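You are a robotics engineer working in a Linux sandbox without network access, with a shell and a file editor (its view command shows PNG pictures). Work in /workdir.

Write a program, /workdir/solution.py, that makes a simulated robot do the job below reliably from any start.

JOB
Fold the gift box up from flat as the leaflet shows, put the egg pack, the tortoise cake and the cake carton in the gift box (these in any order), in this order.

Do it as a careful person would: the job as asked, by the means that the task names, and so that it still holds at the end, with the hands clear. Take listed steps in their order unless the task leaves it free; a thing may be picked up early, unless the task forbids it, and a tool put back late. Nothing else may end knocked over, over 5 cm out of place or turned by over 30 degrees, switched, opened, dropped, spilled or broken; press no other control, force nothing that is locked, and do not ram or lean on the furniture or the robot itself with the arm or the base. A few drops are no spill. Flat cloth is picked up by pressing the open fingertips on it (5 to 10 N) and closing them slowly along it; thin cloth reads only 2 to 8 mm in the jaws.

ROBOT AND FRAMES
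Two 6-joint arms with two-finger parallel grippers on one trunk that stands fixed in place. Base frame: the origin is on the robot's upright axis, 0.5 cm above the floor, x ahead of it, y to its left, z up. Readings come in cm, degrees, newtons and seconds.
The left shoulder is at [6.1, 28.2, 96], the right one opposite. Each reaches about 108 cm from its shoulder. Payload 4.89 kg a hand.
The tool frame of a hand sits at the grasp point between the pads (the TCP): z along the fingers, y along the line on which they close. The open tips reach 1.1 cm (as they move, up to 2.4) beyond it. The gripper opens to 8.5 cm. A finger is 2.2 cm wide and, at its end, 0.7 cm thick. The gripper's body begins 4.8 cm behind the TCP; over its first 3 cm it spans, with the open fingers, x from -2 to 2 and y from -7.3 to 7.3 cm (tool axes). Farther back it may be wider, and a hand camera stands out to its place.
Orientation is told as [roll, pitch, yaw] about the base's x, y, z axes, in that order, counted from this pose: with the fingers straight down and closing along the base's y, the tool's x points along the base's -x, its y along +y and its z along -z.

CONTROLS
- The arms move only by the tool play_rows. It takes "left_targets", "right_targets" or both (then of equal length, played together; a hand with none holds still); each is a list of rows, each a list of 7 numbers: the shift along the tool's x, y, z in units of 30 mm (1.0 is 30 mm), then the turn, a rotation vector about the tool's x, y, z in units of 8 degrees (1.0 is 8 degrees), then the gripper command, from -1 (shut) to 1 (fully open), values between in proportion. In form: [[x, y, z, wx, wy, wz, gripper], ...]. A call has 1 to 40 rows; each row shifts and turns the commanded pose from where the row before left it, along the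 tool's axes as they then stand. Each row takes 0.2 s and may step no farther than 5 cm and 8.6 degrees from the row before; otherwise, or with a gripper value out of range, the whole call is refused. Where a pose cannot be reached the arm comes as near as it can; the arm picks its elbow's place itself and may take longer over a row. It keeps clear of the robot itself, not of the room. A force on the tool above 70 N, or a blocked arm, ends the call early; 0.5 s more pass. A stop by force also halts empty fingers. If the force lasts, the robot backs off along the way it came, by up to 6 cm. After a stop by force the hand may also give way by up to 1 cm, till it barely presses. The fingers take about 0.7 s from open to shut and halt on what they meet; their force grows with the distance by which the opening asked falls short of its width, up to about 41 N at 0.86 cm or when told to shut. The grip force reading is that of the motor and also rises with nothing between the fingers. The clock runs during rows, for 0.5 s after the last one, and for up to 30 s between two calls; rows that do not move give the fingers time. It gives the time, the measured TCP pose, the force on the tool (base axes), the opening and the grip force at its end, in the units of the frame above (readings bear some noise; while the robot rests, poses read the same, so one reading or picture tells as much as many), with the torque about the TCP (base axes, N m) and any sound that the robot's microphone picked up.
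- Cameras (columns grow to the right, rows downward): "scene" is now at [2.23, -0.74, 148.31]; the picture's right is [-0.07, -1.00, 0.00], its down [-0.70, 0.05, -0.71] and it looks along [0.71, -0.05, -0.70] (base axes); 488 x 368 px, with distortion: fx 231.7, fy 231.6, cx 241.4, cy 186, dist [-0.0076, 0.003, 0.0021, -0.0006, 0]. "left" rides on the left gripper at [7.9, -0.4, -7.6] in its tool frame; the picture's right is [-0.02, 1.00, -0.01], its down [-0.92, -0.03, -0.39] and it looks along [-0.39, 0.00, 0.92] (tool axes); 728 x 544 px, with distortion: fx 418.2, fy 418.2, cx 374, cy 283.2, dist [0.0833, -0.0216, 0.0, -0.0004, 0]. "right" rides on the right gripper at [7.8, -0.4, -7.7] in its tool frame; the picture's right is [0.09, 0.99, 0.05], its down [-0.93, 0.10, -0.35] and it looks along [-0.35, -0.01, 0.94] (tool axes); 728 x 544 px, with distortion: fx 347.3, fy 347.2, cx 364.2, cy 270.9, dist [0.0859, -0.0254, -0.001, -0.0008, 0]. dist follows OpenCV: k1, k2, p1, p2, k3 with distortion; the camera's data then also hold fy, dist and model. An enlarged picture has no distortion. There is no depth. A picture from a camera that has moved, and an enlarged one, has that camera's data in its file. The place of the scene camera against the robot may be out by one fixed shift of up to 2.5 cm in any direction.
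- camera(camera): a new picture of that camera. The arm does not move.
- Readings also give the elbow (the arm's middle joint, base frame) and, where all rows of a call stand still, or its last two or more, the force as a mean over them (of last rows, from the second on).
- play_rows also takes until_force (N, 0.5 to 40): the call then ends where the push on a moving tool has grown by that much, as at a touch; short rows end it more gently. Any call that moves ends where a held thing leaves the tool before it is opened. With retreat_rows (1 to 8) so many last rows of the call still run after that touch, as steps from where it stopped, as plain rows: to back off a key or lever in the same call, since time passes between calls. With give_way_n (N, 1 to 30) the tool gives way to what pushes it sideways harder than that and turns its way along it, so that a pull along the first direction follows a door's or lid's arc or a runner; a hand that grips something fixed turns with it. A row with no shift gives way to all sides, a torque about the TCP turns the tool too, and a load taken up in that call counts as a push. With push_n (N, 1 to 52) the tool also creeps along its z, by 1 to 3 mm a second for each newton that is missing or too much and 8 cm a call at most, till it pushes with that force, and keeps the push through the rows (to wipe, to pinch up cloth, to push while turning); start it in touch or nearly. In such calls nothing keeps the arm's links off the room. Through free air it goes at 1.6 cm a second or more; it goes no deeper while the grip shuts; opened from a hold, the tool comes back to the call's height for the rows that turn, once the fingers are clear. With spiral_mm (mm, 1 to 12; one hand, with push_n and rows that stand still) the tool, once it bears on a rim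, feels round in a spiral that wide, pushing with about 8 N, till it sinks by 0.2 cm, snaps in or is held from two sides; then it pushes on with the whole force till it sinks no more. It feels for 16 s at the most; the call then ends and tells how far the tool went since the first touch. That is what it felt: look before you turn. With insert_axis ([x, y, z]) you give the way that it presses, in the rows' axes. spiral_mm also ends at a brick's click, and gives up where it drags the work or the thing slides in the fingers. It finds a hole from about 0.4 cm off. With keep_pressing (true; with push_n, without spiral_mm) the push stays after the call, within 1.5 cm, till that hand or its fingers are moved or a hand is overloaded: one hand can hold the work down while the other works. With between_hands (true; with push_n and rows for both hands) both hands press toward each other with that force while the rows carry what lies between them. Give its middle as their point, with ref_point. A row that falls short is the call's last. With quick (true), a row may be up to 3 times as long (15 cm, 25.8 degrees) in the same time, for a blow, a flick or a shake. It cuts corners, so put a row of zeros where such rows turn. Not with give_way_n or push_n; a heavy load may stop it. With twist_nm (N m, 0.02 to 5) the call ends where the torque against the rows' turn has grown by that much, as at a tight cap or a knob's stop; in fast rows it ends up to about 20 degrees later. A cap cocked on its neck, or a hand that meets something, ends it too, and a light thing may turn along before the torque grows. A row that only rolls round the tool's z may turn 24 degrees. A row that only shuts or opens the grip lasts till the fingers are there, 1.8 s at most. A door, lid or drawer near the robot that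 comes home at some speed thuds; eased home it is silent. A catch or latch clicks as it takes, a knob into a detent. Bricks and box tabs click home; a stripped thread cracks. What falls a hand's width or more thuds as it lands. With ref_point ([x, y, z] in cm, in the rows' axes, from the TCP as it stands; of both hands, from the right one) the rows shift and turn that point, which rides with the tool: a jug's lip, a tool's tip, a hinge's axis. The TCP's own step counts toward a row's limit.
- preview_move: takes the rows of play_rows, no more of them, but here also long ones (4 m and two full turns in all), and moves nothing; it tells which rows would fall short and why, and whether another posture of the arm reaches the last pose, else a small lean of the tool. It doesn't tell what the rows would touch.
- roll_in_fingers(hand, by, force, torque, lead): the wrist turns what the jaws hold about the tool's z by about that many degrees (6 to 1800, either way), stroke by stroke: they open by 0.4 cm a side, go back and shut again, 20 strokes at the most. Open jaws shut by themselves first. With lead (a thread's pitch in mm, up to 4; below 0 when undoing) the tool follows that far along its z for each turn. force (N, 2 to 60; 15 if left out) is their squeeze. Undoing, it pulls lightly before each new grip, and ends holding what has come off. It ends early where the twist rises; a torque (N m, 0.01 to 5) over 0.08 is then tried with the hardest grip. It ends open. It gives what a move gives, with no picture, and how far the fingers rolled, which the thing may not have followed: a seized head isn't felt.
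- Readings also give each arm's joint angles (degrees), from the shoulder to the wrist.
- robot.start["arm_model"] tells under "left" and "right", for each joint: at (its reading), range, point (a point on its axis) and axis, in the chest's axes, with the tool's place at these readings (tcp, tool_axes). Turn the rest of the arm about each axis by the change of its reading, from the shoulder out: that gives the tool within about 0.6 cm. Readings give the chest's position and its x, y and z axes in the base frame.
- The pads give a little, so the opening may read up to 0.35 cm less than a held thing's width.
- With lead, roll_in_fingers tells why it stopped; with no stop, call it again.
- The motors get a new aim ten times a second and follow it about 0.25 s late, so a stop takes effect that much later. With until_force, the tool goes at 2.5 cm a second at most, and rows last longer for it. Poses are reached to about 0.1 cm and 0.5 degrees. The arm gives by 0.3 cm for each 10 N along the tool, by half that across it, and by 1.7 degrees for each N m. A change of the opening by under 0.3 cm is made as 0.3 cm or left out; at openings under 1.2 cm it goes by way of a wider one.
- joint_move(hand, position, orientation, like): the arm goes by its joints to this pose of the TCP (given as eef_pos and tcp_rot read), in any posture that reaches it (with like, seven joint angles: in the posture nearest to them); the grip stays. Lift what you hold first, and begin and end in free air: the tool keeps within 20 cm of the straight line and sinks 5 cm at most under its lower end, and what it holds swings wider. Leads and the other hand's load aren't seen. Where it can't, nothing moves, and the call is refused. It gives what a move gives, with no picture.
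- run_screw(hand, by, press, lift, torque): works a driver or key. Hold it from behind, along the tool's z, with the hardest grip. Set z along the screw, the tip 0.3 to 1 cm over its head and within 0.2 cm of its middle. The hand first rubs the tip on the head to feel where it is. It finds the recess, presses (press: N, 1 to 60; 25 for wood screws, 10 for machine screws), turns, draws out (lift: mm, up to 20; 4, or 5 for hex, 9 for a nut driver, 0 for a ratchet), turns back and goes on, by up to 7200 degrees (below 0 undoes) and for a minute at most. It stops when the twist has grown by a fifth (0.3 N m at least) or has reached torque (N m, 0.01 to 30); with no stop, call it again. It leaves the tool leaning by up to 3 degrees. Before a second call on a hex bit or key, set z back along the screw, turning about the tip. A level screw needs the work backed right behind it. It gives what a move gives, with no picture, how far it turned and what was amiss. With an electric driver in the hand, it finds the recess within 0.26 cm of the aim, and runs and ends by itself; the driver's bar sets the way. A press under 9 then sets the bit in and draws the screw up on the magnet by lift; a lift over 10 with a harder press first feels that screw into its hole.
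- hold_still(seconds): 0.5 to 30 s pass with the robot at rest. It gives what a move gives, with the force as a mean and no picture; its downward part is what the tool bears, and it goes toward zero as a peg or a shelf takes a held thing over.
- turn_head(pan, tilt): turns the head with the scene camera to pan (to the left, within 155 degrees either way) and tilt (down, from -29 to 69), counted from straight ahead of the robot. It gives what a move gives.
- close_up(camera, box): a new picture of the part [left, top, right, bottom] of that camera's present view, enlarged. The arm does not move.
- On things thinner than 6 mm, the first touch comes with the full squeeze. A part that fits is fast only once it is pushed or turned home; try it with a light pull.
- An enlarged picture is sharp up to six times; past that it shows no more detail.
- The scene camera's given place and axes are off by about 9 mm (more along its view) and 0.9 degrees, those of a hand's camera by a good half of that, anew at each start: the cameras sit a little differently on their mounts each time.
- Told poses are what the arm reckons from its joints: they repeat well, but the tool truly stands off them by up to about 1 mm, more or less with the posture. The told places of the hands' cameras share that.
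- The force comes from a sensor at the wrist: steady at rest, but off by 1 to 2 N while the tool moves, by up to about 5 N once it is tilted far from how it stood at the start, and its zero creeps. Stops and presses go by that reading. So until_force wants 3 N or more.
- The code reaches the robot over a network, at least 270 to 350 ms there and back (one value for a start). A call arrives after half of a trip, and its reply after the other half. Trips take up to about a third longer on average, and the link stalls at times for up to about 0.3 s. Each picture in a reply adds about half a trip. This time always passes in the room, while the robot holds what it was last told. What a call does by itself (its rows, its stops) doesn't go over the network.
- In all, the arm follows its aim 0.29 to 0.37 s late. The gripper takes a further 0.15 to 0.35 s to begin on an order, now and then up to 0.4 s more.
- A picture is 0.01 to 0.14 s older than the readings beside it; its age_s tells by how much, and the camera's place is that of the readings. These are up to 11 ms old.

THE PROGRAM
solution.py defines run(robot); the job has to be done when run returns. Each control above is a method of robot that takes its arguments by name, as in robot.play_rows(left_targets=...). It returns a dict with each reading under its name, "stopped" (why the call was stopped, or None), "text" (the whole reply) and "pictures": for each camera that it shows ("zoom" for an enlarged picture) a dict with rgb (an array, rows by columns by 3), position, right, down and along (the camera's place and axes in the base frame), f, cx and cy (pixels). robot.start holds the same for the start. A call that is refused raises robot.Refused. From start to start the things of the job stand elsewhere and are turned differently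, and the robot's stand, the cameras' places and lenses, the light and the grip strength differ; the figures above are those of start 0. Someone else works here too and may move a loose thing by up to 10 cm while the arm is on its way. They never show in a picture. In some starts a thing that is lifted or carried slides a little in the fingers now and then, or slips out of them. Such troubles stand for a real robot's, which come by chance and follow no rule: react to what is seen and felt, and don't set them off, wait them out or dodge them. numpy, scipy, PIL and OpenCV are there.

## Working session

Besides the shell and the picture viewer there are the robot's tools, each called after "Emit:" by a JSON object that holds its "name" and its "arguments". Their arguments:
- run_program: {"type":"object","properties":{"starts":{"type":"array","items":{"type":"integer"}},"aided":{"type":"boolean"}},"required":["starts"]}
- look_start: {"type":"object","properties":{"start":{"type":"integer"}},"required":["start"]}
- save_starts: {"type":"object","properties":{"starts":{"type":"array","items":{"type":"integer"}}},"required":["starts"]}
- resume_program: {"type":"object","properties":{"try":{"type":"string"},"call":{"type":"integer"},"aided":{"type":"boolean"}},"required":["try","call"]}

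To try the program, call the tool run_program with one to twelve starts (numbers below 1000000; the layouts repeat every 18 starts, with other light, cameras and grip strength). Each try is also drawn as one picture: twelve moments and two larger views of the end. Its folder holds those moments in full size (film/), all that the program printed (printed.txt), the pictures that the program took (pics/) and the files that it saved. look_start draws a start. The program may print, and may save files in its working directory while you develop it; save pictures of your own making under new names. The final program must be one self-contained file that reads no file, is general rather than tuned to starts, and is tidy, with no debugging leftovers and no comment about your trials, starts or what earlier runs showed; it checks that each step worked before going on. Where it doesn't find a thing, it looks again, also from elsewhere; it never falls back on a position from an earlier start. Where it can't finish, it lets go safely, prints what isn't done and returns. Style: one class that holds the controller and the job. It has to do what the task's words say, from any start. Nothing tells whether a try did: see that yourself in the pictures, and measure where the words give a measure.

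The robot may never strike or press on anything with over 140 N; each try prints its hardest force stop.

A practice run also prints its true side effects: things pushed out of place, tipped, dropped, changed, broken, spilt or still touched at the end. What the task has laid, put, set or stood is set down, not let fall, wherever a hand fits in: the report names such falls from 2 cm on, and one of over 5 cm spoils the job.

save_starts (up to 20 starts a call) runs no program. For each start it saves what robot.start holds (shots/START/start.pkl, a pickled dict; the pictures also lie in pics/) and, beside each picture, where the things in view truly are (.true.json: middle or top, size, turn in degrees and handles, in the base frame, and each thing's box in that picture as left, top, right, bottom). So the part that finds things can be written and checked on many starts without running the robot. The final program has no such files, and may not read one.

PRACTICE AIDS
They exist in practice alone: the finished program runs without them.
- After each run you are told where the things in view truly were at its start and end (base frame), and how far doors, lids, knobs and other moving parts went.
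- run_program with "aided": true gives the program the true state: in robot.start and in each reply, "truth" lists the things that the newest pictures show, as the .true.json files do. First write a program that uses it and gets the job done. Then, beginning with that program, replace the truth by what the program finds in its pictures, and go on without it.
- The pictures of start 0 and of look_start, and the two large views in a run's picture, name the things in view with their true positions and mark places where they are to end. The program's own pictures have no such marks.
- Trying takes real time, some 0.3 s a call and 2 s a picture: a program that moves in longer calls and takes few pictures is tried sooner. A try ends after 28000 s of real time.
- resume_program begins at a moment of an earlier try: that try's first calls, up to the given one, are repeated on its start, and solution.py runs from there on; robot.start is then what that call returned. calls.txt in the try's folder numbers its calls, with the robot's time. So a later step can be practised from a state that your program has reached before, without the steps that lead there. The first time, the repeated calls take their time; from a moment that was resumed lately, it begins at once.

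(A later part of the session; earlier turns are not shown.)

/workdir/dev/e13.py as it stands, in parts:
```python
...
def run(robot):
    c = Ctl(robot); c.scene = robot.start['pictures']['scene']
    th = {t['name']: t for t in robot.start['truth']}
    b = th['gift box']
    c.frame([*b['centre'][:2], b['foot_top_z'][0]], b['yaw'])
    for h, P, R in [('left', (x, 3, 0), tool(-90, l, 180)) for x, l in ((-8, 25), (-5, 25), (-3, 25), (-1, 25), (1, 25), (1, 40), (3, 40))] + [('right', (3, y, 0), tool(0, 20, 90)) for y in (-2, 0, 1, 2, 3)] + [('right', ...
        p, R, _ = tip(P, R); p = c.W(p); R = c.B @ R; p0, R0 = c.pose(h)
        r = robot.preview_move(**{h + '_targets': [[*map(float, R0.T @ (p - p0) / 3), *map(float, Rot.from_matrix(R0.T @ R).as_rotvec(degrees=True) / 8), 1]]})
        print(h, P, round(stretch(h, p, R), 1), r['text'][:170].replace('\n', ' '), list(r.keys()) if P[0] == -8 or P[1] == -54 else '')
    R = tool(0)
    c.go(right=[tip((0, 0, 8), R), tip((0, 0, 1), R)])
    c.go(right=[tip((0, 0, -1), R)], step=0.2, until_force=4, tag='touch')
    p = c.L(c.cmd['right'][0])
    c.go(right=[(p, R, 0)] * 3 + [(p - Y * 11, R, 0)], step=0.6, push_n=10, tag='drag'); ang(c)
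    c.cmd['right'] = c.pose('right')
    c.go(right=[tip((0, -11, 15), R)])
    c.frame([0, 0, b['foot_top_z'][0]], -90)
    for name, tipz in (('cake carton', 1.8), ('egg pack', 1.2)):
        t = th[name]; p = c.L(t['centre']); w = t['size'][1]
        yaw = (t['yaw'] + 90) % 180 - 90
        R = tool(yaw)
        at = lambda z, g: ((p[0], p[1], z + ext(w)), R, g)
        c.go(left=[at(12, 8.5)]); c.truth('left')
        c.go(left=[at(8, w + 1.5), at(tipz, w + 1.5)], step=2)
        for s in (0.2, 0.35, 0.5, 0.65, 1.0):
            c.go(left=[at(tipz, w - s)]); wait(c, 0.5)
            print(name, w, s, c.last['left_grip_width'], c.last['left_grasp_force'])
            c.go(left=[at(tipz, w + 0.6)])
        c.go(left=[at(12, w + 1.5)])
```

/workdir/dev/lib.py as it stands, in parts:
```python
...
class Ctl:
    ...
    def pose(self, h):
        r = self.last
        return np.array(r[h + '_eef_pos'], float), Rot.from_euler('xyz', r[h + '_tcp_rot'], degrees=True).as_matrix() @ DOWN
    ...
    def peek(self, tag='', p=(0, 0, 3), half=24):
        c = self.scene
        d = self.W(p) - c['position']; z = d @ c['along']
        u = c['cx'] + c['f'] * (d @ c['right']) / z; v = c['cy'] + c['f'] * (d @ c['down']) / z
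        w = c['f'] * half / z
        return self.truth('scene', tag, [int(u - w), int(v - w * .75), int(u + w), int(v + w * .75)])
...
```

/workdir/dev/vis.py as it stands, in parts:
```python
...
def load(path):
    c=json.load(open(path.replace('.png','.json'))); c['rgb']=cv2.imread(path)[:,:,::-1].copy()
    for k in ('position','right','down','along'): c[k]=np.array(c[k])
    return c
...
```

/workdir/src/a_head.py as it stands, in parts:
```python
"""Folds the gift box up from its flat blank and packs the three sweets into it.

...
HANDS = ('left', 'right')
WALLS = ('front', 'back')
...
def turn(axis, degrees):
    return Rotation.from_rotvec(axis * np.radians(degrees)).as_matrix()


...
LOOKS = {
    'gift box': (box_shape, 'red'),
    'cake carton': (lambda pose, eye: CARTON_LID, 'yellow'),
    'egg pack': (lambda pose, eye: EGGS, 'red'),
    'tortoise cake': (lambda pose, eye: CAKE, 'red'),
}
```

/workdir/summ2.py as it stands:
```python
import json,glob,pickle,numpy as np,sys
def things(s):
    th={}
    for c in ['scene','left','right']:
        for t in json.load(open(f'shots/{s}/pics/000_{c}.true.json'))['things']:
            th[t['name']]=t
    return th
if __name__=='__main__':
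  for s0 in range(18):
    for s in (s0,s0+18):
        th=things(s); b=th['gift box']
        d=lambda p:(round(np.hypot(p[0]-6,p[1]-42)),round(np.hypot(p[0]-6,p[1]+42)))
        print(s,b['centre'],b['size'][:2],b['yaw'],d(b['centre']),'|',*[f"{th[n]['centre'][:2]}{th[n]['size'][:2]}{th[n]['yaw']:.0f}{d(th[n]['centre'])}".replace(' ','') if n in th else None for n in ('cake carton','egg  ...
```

View /workdir/pics/g.png

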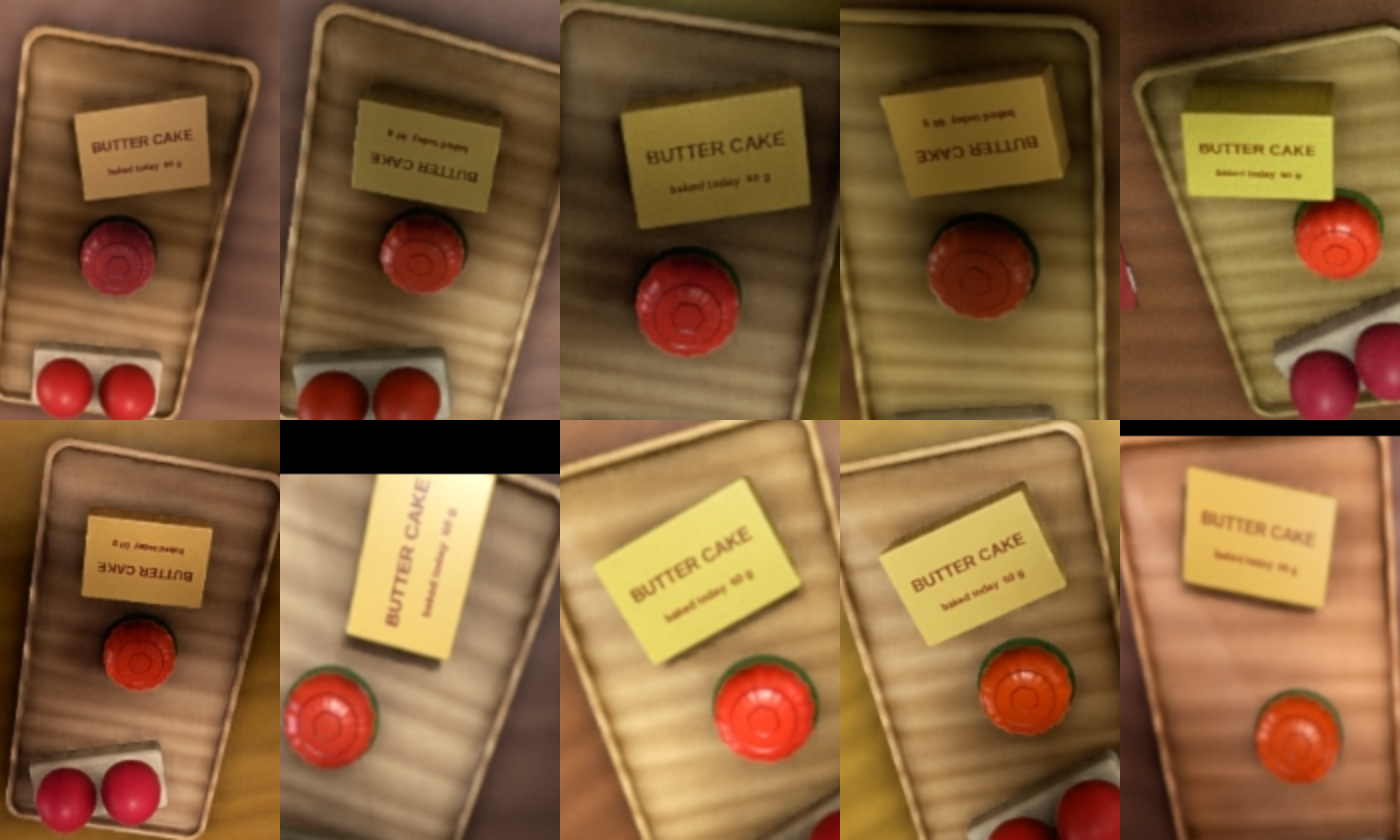

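```bash
cd /workdir && cat > src/b_init.py <<'EOF'


def outline_directions(image, weak):
    """Edge strength and direction as a doubled-angle vector, saturating above a weak contrast."""
    image = np.atleast_3d(cv2.GaussianBlur(image, (0, 0), 0.8))
    gy, gx = np.gradient(image, axis=(0, 1))
    total = (gx * gx + gy * gy).sum(-1) + weak ** 2
    return np.dstack([(gx * gx - gy * gy).sum(-1) / total, (2 * gx * gy).sum(-1) / total])


def likeness(log_rgb, colour):
    """From 0 to 1, how well each pixel suits the colour."""
    redness = log_rgb[..., 0] - log_rgb[..., 1]
    if colour == 'red':
        return np.clip((redness - 0.52) / 0.26, 0, 1)
    return np.clip((log_rgb[..., 1] - log_rgb[..., 2]) / 0.6 - 4 * np.maximum(redness - 0.45, 0), 0, 1)


def place_of(pose):
    return np.array([pose['x'], pose['y'], pose['z']])


class GiftBoxJob:
    """The controller and the job. A step that cannot be done raises RuntimeError."""

    def __init__(self, robot):
        self.robot = robot
        self.reading = robot.start
        self.mounts = {(camera, i): 0.0 for camera in ('scene',) + HANDS for i in range(6)}
        self.box = {'x': 0.0, 'y': 0.0, 'z': 0.0, 'yaw': -90.0, 'scale': 1.0, 'front': 0.0, 'back': 0.0}
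        self.box.update({(end, part): 0.0 for end in HANDS for part in WALLS + ('outer', 'ridge', 'inner')})
EOF
cat > src/d_vision.py <<'EOF'

    # ------------------------------------------------------------------ seeing

    def picture(self, camera, window=None):
        if window is None:
            shot = self.robot.camera(camera=camera)['pictures'][camera]
        else:
            shot = self.robot.close_up(camera=camera, box=window)['pictures']['zoom']
        smooth = cv2.GaussianBlur(np.asarray(shot['rgb'], np.float32), (0, 0), 0.8)
        return dict(shot, camera=camera, colour=np.log(smooth + 8), position=np.array(shot['position']),
                    axes=np.array([shot['right'], shot['down'], shot['along']]))

    def project(self, view, points, mounts=None):
        """Pixels of base-frame points, allowing for how the camera sits on its mount."""
        error = [(mounts or self.mounts)[view['camera'], i] for i in range(6)]
        local = (points - view['position']) @ view['axes'].T - error[:3]
        local = local @ Rotation.from_rotvec(np.radians(error[3:])).as_matrix()
        depth = np.maximum(local[..., 2], 0.5)
        x, y = local[..., 0] / depth, local[..., 1] / depth
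        k1, k2, p1, p2, k3 = view['dist'] if view.get('dist') is not None else [0] * 5
        r2 = np.minimum(x * x + y * y, 3)
        radial = 1 + r2 * (k1 + r2 * (k2 + r2 * k3)) + 2 * (p1 * y + p2 * x)
        return np.stack([view['cx'] + view['f'] * (x * radial + p2 * r2),
                         view['cy'] + (view.get('fy') or view['f']) * (y * radial + p1 * r2)], -1)

    @staticmethod
    def sample(image, pixels):
        return cv2.remap(image, pixels.astype(np.float32), None, cv2.INTER_LINEAR, borderMode=cv2.BORDER_REPLICATE)

    @staticmethod
    def in_view(view, pixels, margin=0):
        size = np.array(view['colour'].shape[1::-1])
        return ((pixels > margin) & (pixels < size - 1 - margin)).all(-1)

    @staticmethod
    def parts(name, pose, eye):
        """The convex parts of a thing at a pose, in the base frame."""
        frame, place = turn(Z, pose['yaw']), place_of(pose)
        size = np.array([pose['scale'], pose['scale'], 1])
        return [part * size @ frame.T + place for part in LOOKS[name][0](pose, (eye - place) @ frame)]

    @staticmethod
    def draw(outlines, size):
        mask = np.zeros(size, np.float32)
        for outline in outlines:
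            corners = np.round(np.clip(outline, -4000, 4000) * 8).astype(np.int32)
            cv2.fillConvexPoly(mask, cv2.convexHull(corners), 1, shift=3)
        return mask

    def silhouette(self, name, pose, view):
        outlines = [self.project(view, part) for part in self.parts(name, pose, view['position'])]
        return self.draw(outlines, view['colour'].shape[:2])

    def search(self, name, pose, view, span, heights=None, avoid=()):
        """The pose within span of the given one at which the thing's plan best matches the picture."""
        per_cm, scales = (2, [1.0]) if name == 'gift box' else (6, [0.93, 1.0, 1.07])
        at_origin = {**pose, 'x': 0, 'y': 0, 'z': 0, 'scale': max(scales)}
        points = np.vstack(self.parts(name, at_origin, Z * 100))
        half = int((np.linalg.norm(points[:, :2], axis=1).max() * per_cm) + 6)
        templates = {}
        for scale in scales:
            for yaw in range(-180, 0, 5):
                parts = self.parts(name, {**at_origin, 'yaw': yaw, 'scale': scale}, Z * 100)
                mask = self.draw([part[:, :2] * per_cm + half for part in parts], (2 * half + 1,) * 2)
                edges = outline_directions(mask, 0.3)
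                ring = cv2.dilate(mask, np.ones((9, 9))) - mask
                templates[yaw, scale] = np.dstack([edges / np.linalg.norm(edges, axis=-1).sum(),
                                                   mask / mask.sum() - 0.7 * ring / ring.sum()])
        steps = np.arange(-span * per_cm - half, span * per_cm + half + 1) / per_cm
        grid = np.dstack(np.meshgrid(pose['x'] + steps, pose['y'] + steps))
        places = grid[half:-half, half:-half]
        best, found = -np.inf, pose
        for z in heights or [pose['z']]:
            pixels = self.project(view, np.dstack([grid, np.full(grid.shape[:2], z + points[:, 2].mean())]))
            plan = self.sample(view['colour'], pixels)
            features = np.dstack([outline_directions(plan, 0.06), likeness(plan, LOOKS[name][1])])
            features *= self.in_view(view, pixels)[..., None]
            for (yaw, scale), template in templates.items():
                scores = cv2.matchTemplate(features, template, cv2.TM_CCORR)
                for place, radius in avoid:
                    scores[np.linalg.norm(places - place[:2], axis=-1) < radius] = -1
                if scores.max() > best:
                    x, y = places.reshape(-1, 2)[scores.argmax()]
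                    best, found = scores.max(), {**pose, 'x': x, 'y': y, 'z': z, 'yaw': yaw, 'scale': scale}
        return found, best

    def match_outline(self, name, pose, view, reach, by_redness):
        """For points along the expected outline, the edges that the picture shows within reach of them."""
        parts = self.parts(name, pose, view['position'])
        pixels = self.project(view, np.vstack(parts))
        spots, first = [], 0
        for part in parts:
            corners = pixels[first:first + len(part)].astype(np.float32)
            hull = cv2.convexHull(corners, returnPoints=False).ravel() + first
            for a, b in zip(hull, np.roll(hull, -1)):
                count = min(int(np.linalg.norm(pixels[b] - pixels[a]) / 7 + 0.7), 100)
                spots += [(a, b, (i + 0.5) / count) for i in range(count)]
            first += len(part)
        a, b, share = np.reshape(spots or [(0, 1, 0.5)], (-1, 3)).T
        a, b, share = a.astype(int), b.astype(int), share[:, None]
        along = pixels[b] - pixels[a]
        points = pixels[a] + along * share
        along /= np.linalg.norm(along, axis=1, keepdims=True) + 1e-9
        normals = along[:, ::-1] * [1, -1]
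        wide = int(reach * view['f'] / np.linalg.norm(place_of(pose) - view['position'])) + 3
        offsets = np.arange(-wide, wide + 1)
        lines = points[:, None] + normals[:, None] * offsets[:, None]
        beside = points[:, None] + normals[:, None] * np.array([[2.5], [6], [10]])
        outer = (self.sample(self.silhouette(name, pose, view), beside).max(1) < 0.1) & self.in_view(view, points, 4)
        colours = np.mean([self.sample(view['colour'], lines + along[:, None] * i) for i in (-2, 0, 2)], 0)
        if by_redness:
            inside = np.clip((colours[..., 0] - colours[..., 1] - 0.35) / 0.6, 0, 1)
        else:
            inside = -np.tanh(np.linalg.norm(colours - colours[:, :2].mean(1, keepdims=True), axis=-1) / 0.45)
        drop = -gaussian_filter1d(inside, 1.2, axis=1, order=1, mode='nearest')
        peak = (drop * np.exp(-0.5 * (offsets / wide) ** 2))[:, 1:-1].argmax(1) + 1
        before, top, after = (drop[np.arange(len(drop)), peak + i] for i in (-1, 0, 1))
        shift = offsets[peak] + np.clip((after - before) / np.maximum(4 * top - 2 * before - 2 * after, 1e-6), -1, 1)
        seen = outer & (top > 0.05)
        return {'a': a[seen], 'b': b[seen], 'share': share[seen], 'normals': normals[seen],
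                'edges': (points + normals * shift[:, None])[seen], 'expected': outer.sum()}

    def fit(self, name, pose, views, free, reaches, by_redness=True):
        """Fits the outline of a thing to the pictures. free maps what may change to its leeway.

        Gives the pose, which includes the camera mounts, and the share of the outline that the
        worst of the pictures bears out.
        """
        start = {**pose, **self.mounts}
        change = np.zeros(len(free))

        def changed(by):
            return {**start, **{key: start[key] + leeway * step for (key, leeway), step in zip(free.items(), by)}}

        def misses(by):
            state, result = changed(by), []
            for view, match in zip(views, matches):
                corners = np.vstack(self.parts(name, state, view['position']))
                points = corners[match['a']] * (1 - match['share']) + corners[match['b']] * match['share']
                result.append(((self.project(view, points, state) - match['edges']) * match['normals']).sum(1))
            return result

        for reach in reaches:
            known, self.mounts = self.mounts, changed(change)
            matches = [self.match_outline(name, changed(change), view, reach, by_redness) for view in views]
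            self.mounts = known
            for _ in range(2):
                weights = 0.4 / np.hypot(1, np.concatenate(misses(change)) / (0.5 + 3 * reach))
                change = least_squares(lambda by: np.r_[np.concatenate(misses(by)) * weights, by],
                                       change, method='lm', xtol=1e-3, ftol=1e-3).x
        support = [(abs(miss) < 2).sum() / max(match['expected'], 12) for miss, match in zip(misses(change), matches)]
        return changed(change), min(support)
EOF
cat > tv.py <<'EOF'
import sys,pickle,time,numpy as np,cv2,json
from summ2 import things
exec(open('src/a_head.py').read()+open('src/b_init.py').read()+open('src/d_vision.py').read())
class Fake:
    def __init__(s,n): s.start=pickle.load(open(f'shots/{n}/start.pkl','rb'))
    def camera(s,camera): return s.start
def err(p,t): return f"d=({p['x']-t['centre'][0]:.1f},{p['y']-t['centre'][1]:.1f},{p['z']-t['foot_top_z'][0]:.1f}) a={(p['yaw']-t['yaw']+90)%180-90:.0f}"
if __name__=='__main__':
  for s in range(36):
    j=GiftBoxJob(Fake(s)); th=things(s); t0=time.time()
    v=j.picture('scene')
    p,sc=j.search('gift box',{**j.box,'x':65,'y':0},v,55,heights=range(62,90,4))
    o=f"{s} {err(p,th['gift box'])} s={sc:.2f}"
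    p,q=j.fit('gift box',p,[v],{'x':5,'y':5,'z':5,'yaw':8},(2,1,.5))
    o+=f" > {err(p,th['gift box'])} q={q:.2f} t={time.time()-t0:.1f}"
    v=j.picture('left')
    for n in ('cake carton','egg pack','tortoise cake'):
        t=th[n]; c=np.array(t['centre'])
        if not j.in_view(v,j.project(v,c),35): continue
        p={'x':c[0]+3,'y':c[1]-4,'z':t['foot_top_z'][0],'yaw':0,'scale':1}
        p,sc=j.search(n,p,v,18,avoid=[(np.array(th['egg pack']['centre']),4)] if n[0]=='t' else [])
        p,q=j.fit(n,p,[v],{'x':1,'y':1,'yaw':8,'scale':.1},(.4,.25),n[0]!='c')
        o+=f" | {n[:3]} {np.hypot(p['x']-c[0],p['y']-c[1]):.1f} {(p['yaw']-t['yaw']+90)%180-90 if n[0]!='t' else 0:.0f} s={sc:.2f} q={q:.2f}"
    print(o)
EOF
python3 tv.py
```

```text
0 d=(4.0,-1.4,0.5) a=1 s=1.54 > d=(1.5,-0.7,3.1) a=1 q=1.00 t=2.2 | cak 0.6 0 s=1.14 q=1.00 | egg 0.5 0 s=1.38 q=0.98 | tor 0.5 0 s=1.67 q=1.00
1 d=(1.4,-1.9,0.3) a=-1 s=1.52 > d=(0.8,-1.6,0.8) a=-0 q=1.00 t=2.1 | cak 0.5 -1 s=1.12 q=1.00 | egg 0.7 -2 s=1.31 q=0.82 | tor 0.6 0 s=1.43 q=1.00
2 d=(1.6,-0.2,-3.5) a=2 s=1.48 > d=(-0.5,0.4,-1.6) a=1 q=1.00 t=1.9 | cak 0.3 -0 s=1.15 q=1.00 | egg 0.0 0 s=1.49 q=1.00 | tor 0.3 0 s=1.75 q=1.00
3 d=(-1.3,-0.9,0.8) a=2 s=1.52 > d=(-0.6,-0.8,-0.2) a=0 q=1.00 t=2.2
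4 d=(2.7,-0.7,0.4) a=1 s=1.69 > d=(1.4,-0.2,2.0) a=0 q=1.00 t=2.1
5 d=(2.0,-0.5,0.2) a=0 s=1.65 > d=(1.7,-0.6,0.3) a=-0 q=1.00 t=2.1 | cak 0.9 -1 s=1.20 q=1.00 | egg 1.0 -0 s=1.67 q=1.00 | tor 0.9 0 s=1.73 q=1.00
6 d=(2.8,-2.2,-0.9) a=-1 s=1.50 > d=(1.1,-1.3,1.6) a=-0 q=1.00 t=2.2 | cak 0.3 1 s=1.26 q=1.00 | egg 0.4 0 s=1.59 q=1.00 | tor 0.4 0 s=1.68 q=0.88
7 d=(1.7,1.1,-0.1) a=0 s=1.59 > d=(1.0,1.2,1.1) a=1 q=1.00 t=2.2 | egg 0.4 -0 s=1.78 q=1.00
8 d=(0.1,-3.5,-0.7) a=2 s=1.42 > d=(-1.3,-2.8,1.5) a=0 q=1.00 t=2.2 | egg 0.4 -0 s=1.64 q=1.00 | tor 0.3 0 s=1.65 q=1.00
9 d=(3.1,0.3,0.5) a=2 s=1.44 > d=(2.7,0.4,1.2) a=1 q=1.00 t=2.2 | cak 0.4 0 s=1.29 q=1.00 | egg 0.5 -1 s=1.54 q=1.00 | tor 0.3 0 s=1.62 q=1.00
10 d=(0.3,-2.0,3.0) a=0 s=1.67 > d=(0.5,-2.2,2.9) a=-0 q=1.00 t=2.1 | cak 0.1 -0 s=1.00 q=1.00 | egg 0.7 -0 s=1.60 q=1.00 | tor 0.4 0 s=1.61 q=1.00
11 d=(2.4,-1.2,-3.7) a=0 s=1.64 > d=(0.8,-0.4,-1.0) a=0 q=1.00 t=2.2 | cak 0.6 -0 s=1.16 q=1.00 | egg 0.7 -1 s=1.63 q=1.00 | tor 0.6 0 s=1.70 q=1.00
12 d=(2.2,-1.3,-0.4) a=2 s=1.55 > d=(0.9,-0.5,1.3) a=-0 q=1.00 t=2.0 | cak 0.7 -0 s=1.03 q=0.89 | egg 0.3 -1 s=1.42 q=1.00 | tor 0.2 0 s=1.73 q=1.00
13 d=(0.7,-1.6,4.7) a=-2 s=1.38 > d=(0.9,-1.8,4.5) a=-0 q=1.00 t=2.1 | cak 0.7 0 s=1.15 q=1.00 | egg 0.6 1 s=1.31 q=1.00 | tor 0.7 0 s=1.65 q=1.00
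14 d=(-3.0,-0.3,4.9) a=2 s=1.41 > d=(-2.5,-0.5,4.4) a=-0 q=1.00 t=2.4 | egg 0.5 1 s=1.63 q=1.00
15 d=(2.3,-2.6,0.2) a=1 s=1.48 > d=(1.9,-2.2,0.7) a=-0 q=0.93 t=2.1 | cak 0.8 0 s=1.16 q=1.00 | egg 0.9 -0 s=1.54 q=1.00 | tor 0.7 0 s=1.75 q=1.00
16 d=(0.7,0.2,-0.3) a=2 s=1.52 > d=(0.0,0.4,0.9) a=0 q=1.00 t=2.3 | egg 0.5 -0 s=1.60 q=1.00
17 d=(1.2,-3.7,-0.3) a=-2 s=1.47 > d=(0.9,-3.4,0.3) a=-0 q=1.00 t=2.3 | egg 0.6 0 s=1.46 q=0.94 | tor 0.5 0 s=1.60 q=1.00
18 d=(3.5,-0.4,-3.5) a=1 s=1.35 > d=(1.3,0.1,-1.2) a=1 q=0.97 t=2.4 | cak 0.6 0 s=1.06 q=1.00 | egg 1.1 -0 s=1.22 q=0.96 | tor 0.6 0 s=1.58 q=1.00
19 d=(0.9,-0.4,0.3) a=-1 s=1.33 > d=(-0.0,-0.3,1.0) a=1 q=1.00 t=2.3 | cak 0.3 -0 s=1.14 q=1.00 | egg 1.1 -1 s=1.23 q=1.00 | tor 0.3 0 s=1.56 q=1.00
20 d=(1.1,-0.2,0.5) a=2 s=1.56 > d=(0.1,0.2,1.4) a=1 q=1.00 t=2.3 | cak 0.3 0 s=1.14 q=1.00 | egg 0.2 1 s=1.52 q=1.00 | tor 0.2 0 s=1.72 q=1.00
21 d=(-2.3,2.1,0.8) a=2 s=1.47 > d=(-2.4,2.2,1.1) a=-1 q=1.00 t=2.3 | egg 0.6 0 s=1.77 q=1.00 | tor 0.5 0 s=1.64 q=1.00
22 d=(-1.3,-2.2,0.4) a=1 s=1.64 > d=(-0.8,-2.5,-0.2) a=1 q=1.00 t=2.1 | egg 0.7 0 s=1.67 q=1.00
23 d=(1.0,-1.0,0.2) a=0 s=1.71 > d=(1.0,-1.0,0.1) a=1 q=1.00 t=2.1 | cak 0.8 -0 s=1.02 q=0.98 | egg 0.9 1 s=1.43 q=0.90 | tor 0.8 0 s=1.56 q=1.00
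24 d=(0.8,-1.7,-0.9) a=-1 s=1.61 > d=(1.2,-1.8,-1.8) a=0 q=1.00 t=2.0 | egg 0.3 0 s=1.70 q=1.00 | tor 0.4 0 s=1.76 q=1.00
25 d=(1.7,-0.4,-0.1) a=0 s=1.57 > d=(1.7,-0.5,0.2) a=-0 q=1.00 t=2.1 | egg 0.4 -0 s=1.79 q=1.00 | tor 0.4 0 s=1.79 q=1.00
26 d=(0.6,-1.0,-0.7) a=2 s=1.58 > d=(-0.6,-0.8,0.9) a=-0 q=1.00 t=2.3 | egg 0.4 0 s=1.64 q=1.00 | tor 0.6 0 s=1.68 q=1.00
27 d=(2.1,0.3,0.5) a=2 s=1.53 > d=(0.3,0.7,2.8) a=-0 q=1.00 t=2.3 | cak 0.4 -1 s=1.11 q=1.00 | egg 0.5 -3 s=1.42 q=0.87 | tor 0.5 0 s=1.60 q=0.92
28 d=(0.3,-1.5,-1.0) a=0 s=1.62 > d=(-0.7,-1.0,0.6) a=-0 q=1.00 t=2.2 | cak 0.7 -0 s=1.20 q=1.00 | egg 0.7 -0 s=1.59 q=1.00 | tor 0.8 0 s=1.65 q=1.00
29 d=(-1.6,1.3,0.3) a=0 s=1.66 > d=(-1.2,1.0,-0.1) a=0 q=1.00 t=2.3 | egg 0.1 -1 s=1.70 q=1.00 | tor 0.2 0 s=1.75 q=1.00
30 d=(1.2,-0.3,-0.4) a=2 s=1.61 > d=(1.5,-0.6,-0.9) a=1 q=1.00 t=2.2 | egg 1.0 -0 s=1.57 q=0.96
31 d=(-0.3,1.9,0.7) a=-2 s=1.34 > d=(0.6,1.5,-0.4) a=-0 q=1.00 t=2.2 | cak 0.7 0 s=1.04 q=0.97 | egg 0.6 -1 s=1.32 q=0.96 | tor 0.6 0 s=1.57 q=0.96
32 d=(0.0,-0.3,0.9) a=2 s=1.53 > d=(0.1,-0.1,0.9) a=-0 q=1.00 t=2.2
33 d=(1.8,0.9,0.2) a=1 s=1.39 > d=(1.8,1.2,0.4) a=0 q=0.90 t=2.2 | egg 0.4 -1 s=1.63 q=1.00 | tor 0.3 0 s=1.68 q=1.00
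34 d=(2.2,0.8,-0.3) a=2 s=1.47 > d=(0.5,1.3,2.0) a=0 q=1.00 t=2.1 | egg 0.4 -1 s=1.72 q=1.00
35 d=(3.2,-3.2,-0.3) a=-2 s=1.20 > d=(1.1,-2.4,2.4) a=-0 q=1.00 t=2.2 | egg 0.1 0 s=1.81 q=1.00
```

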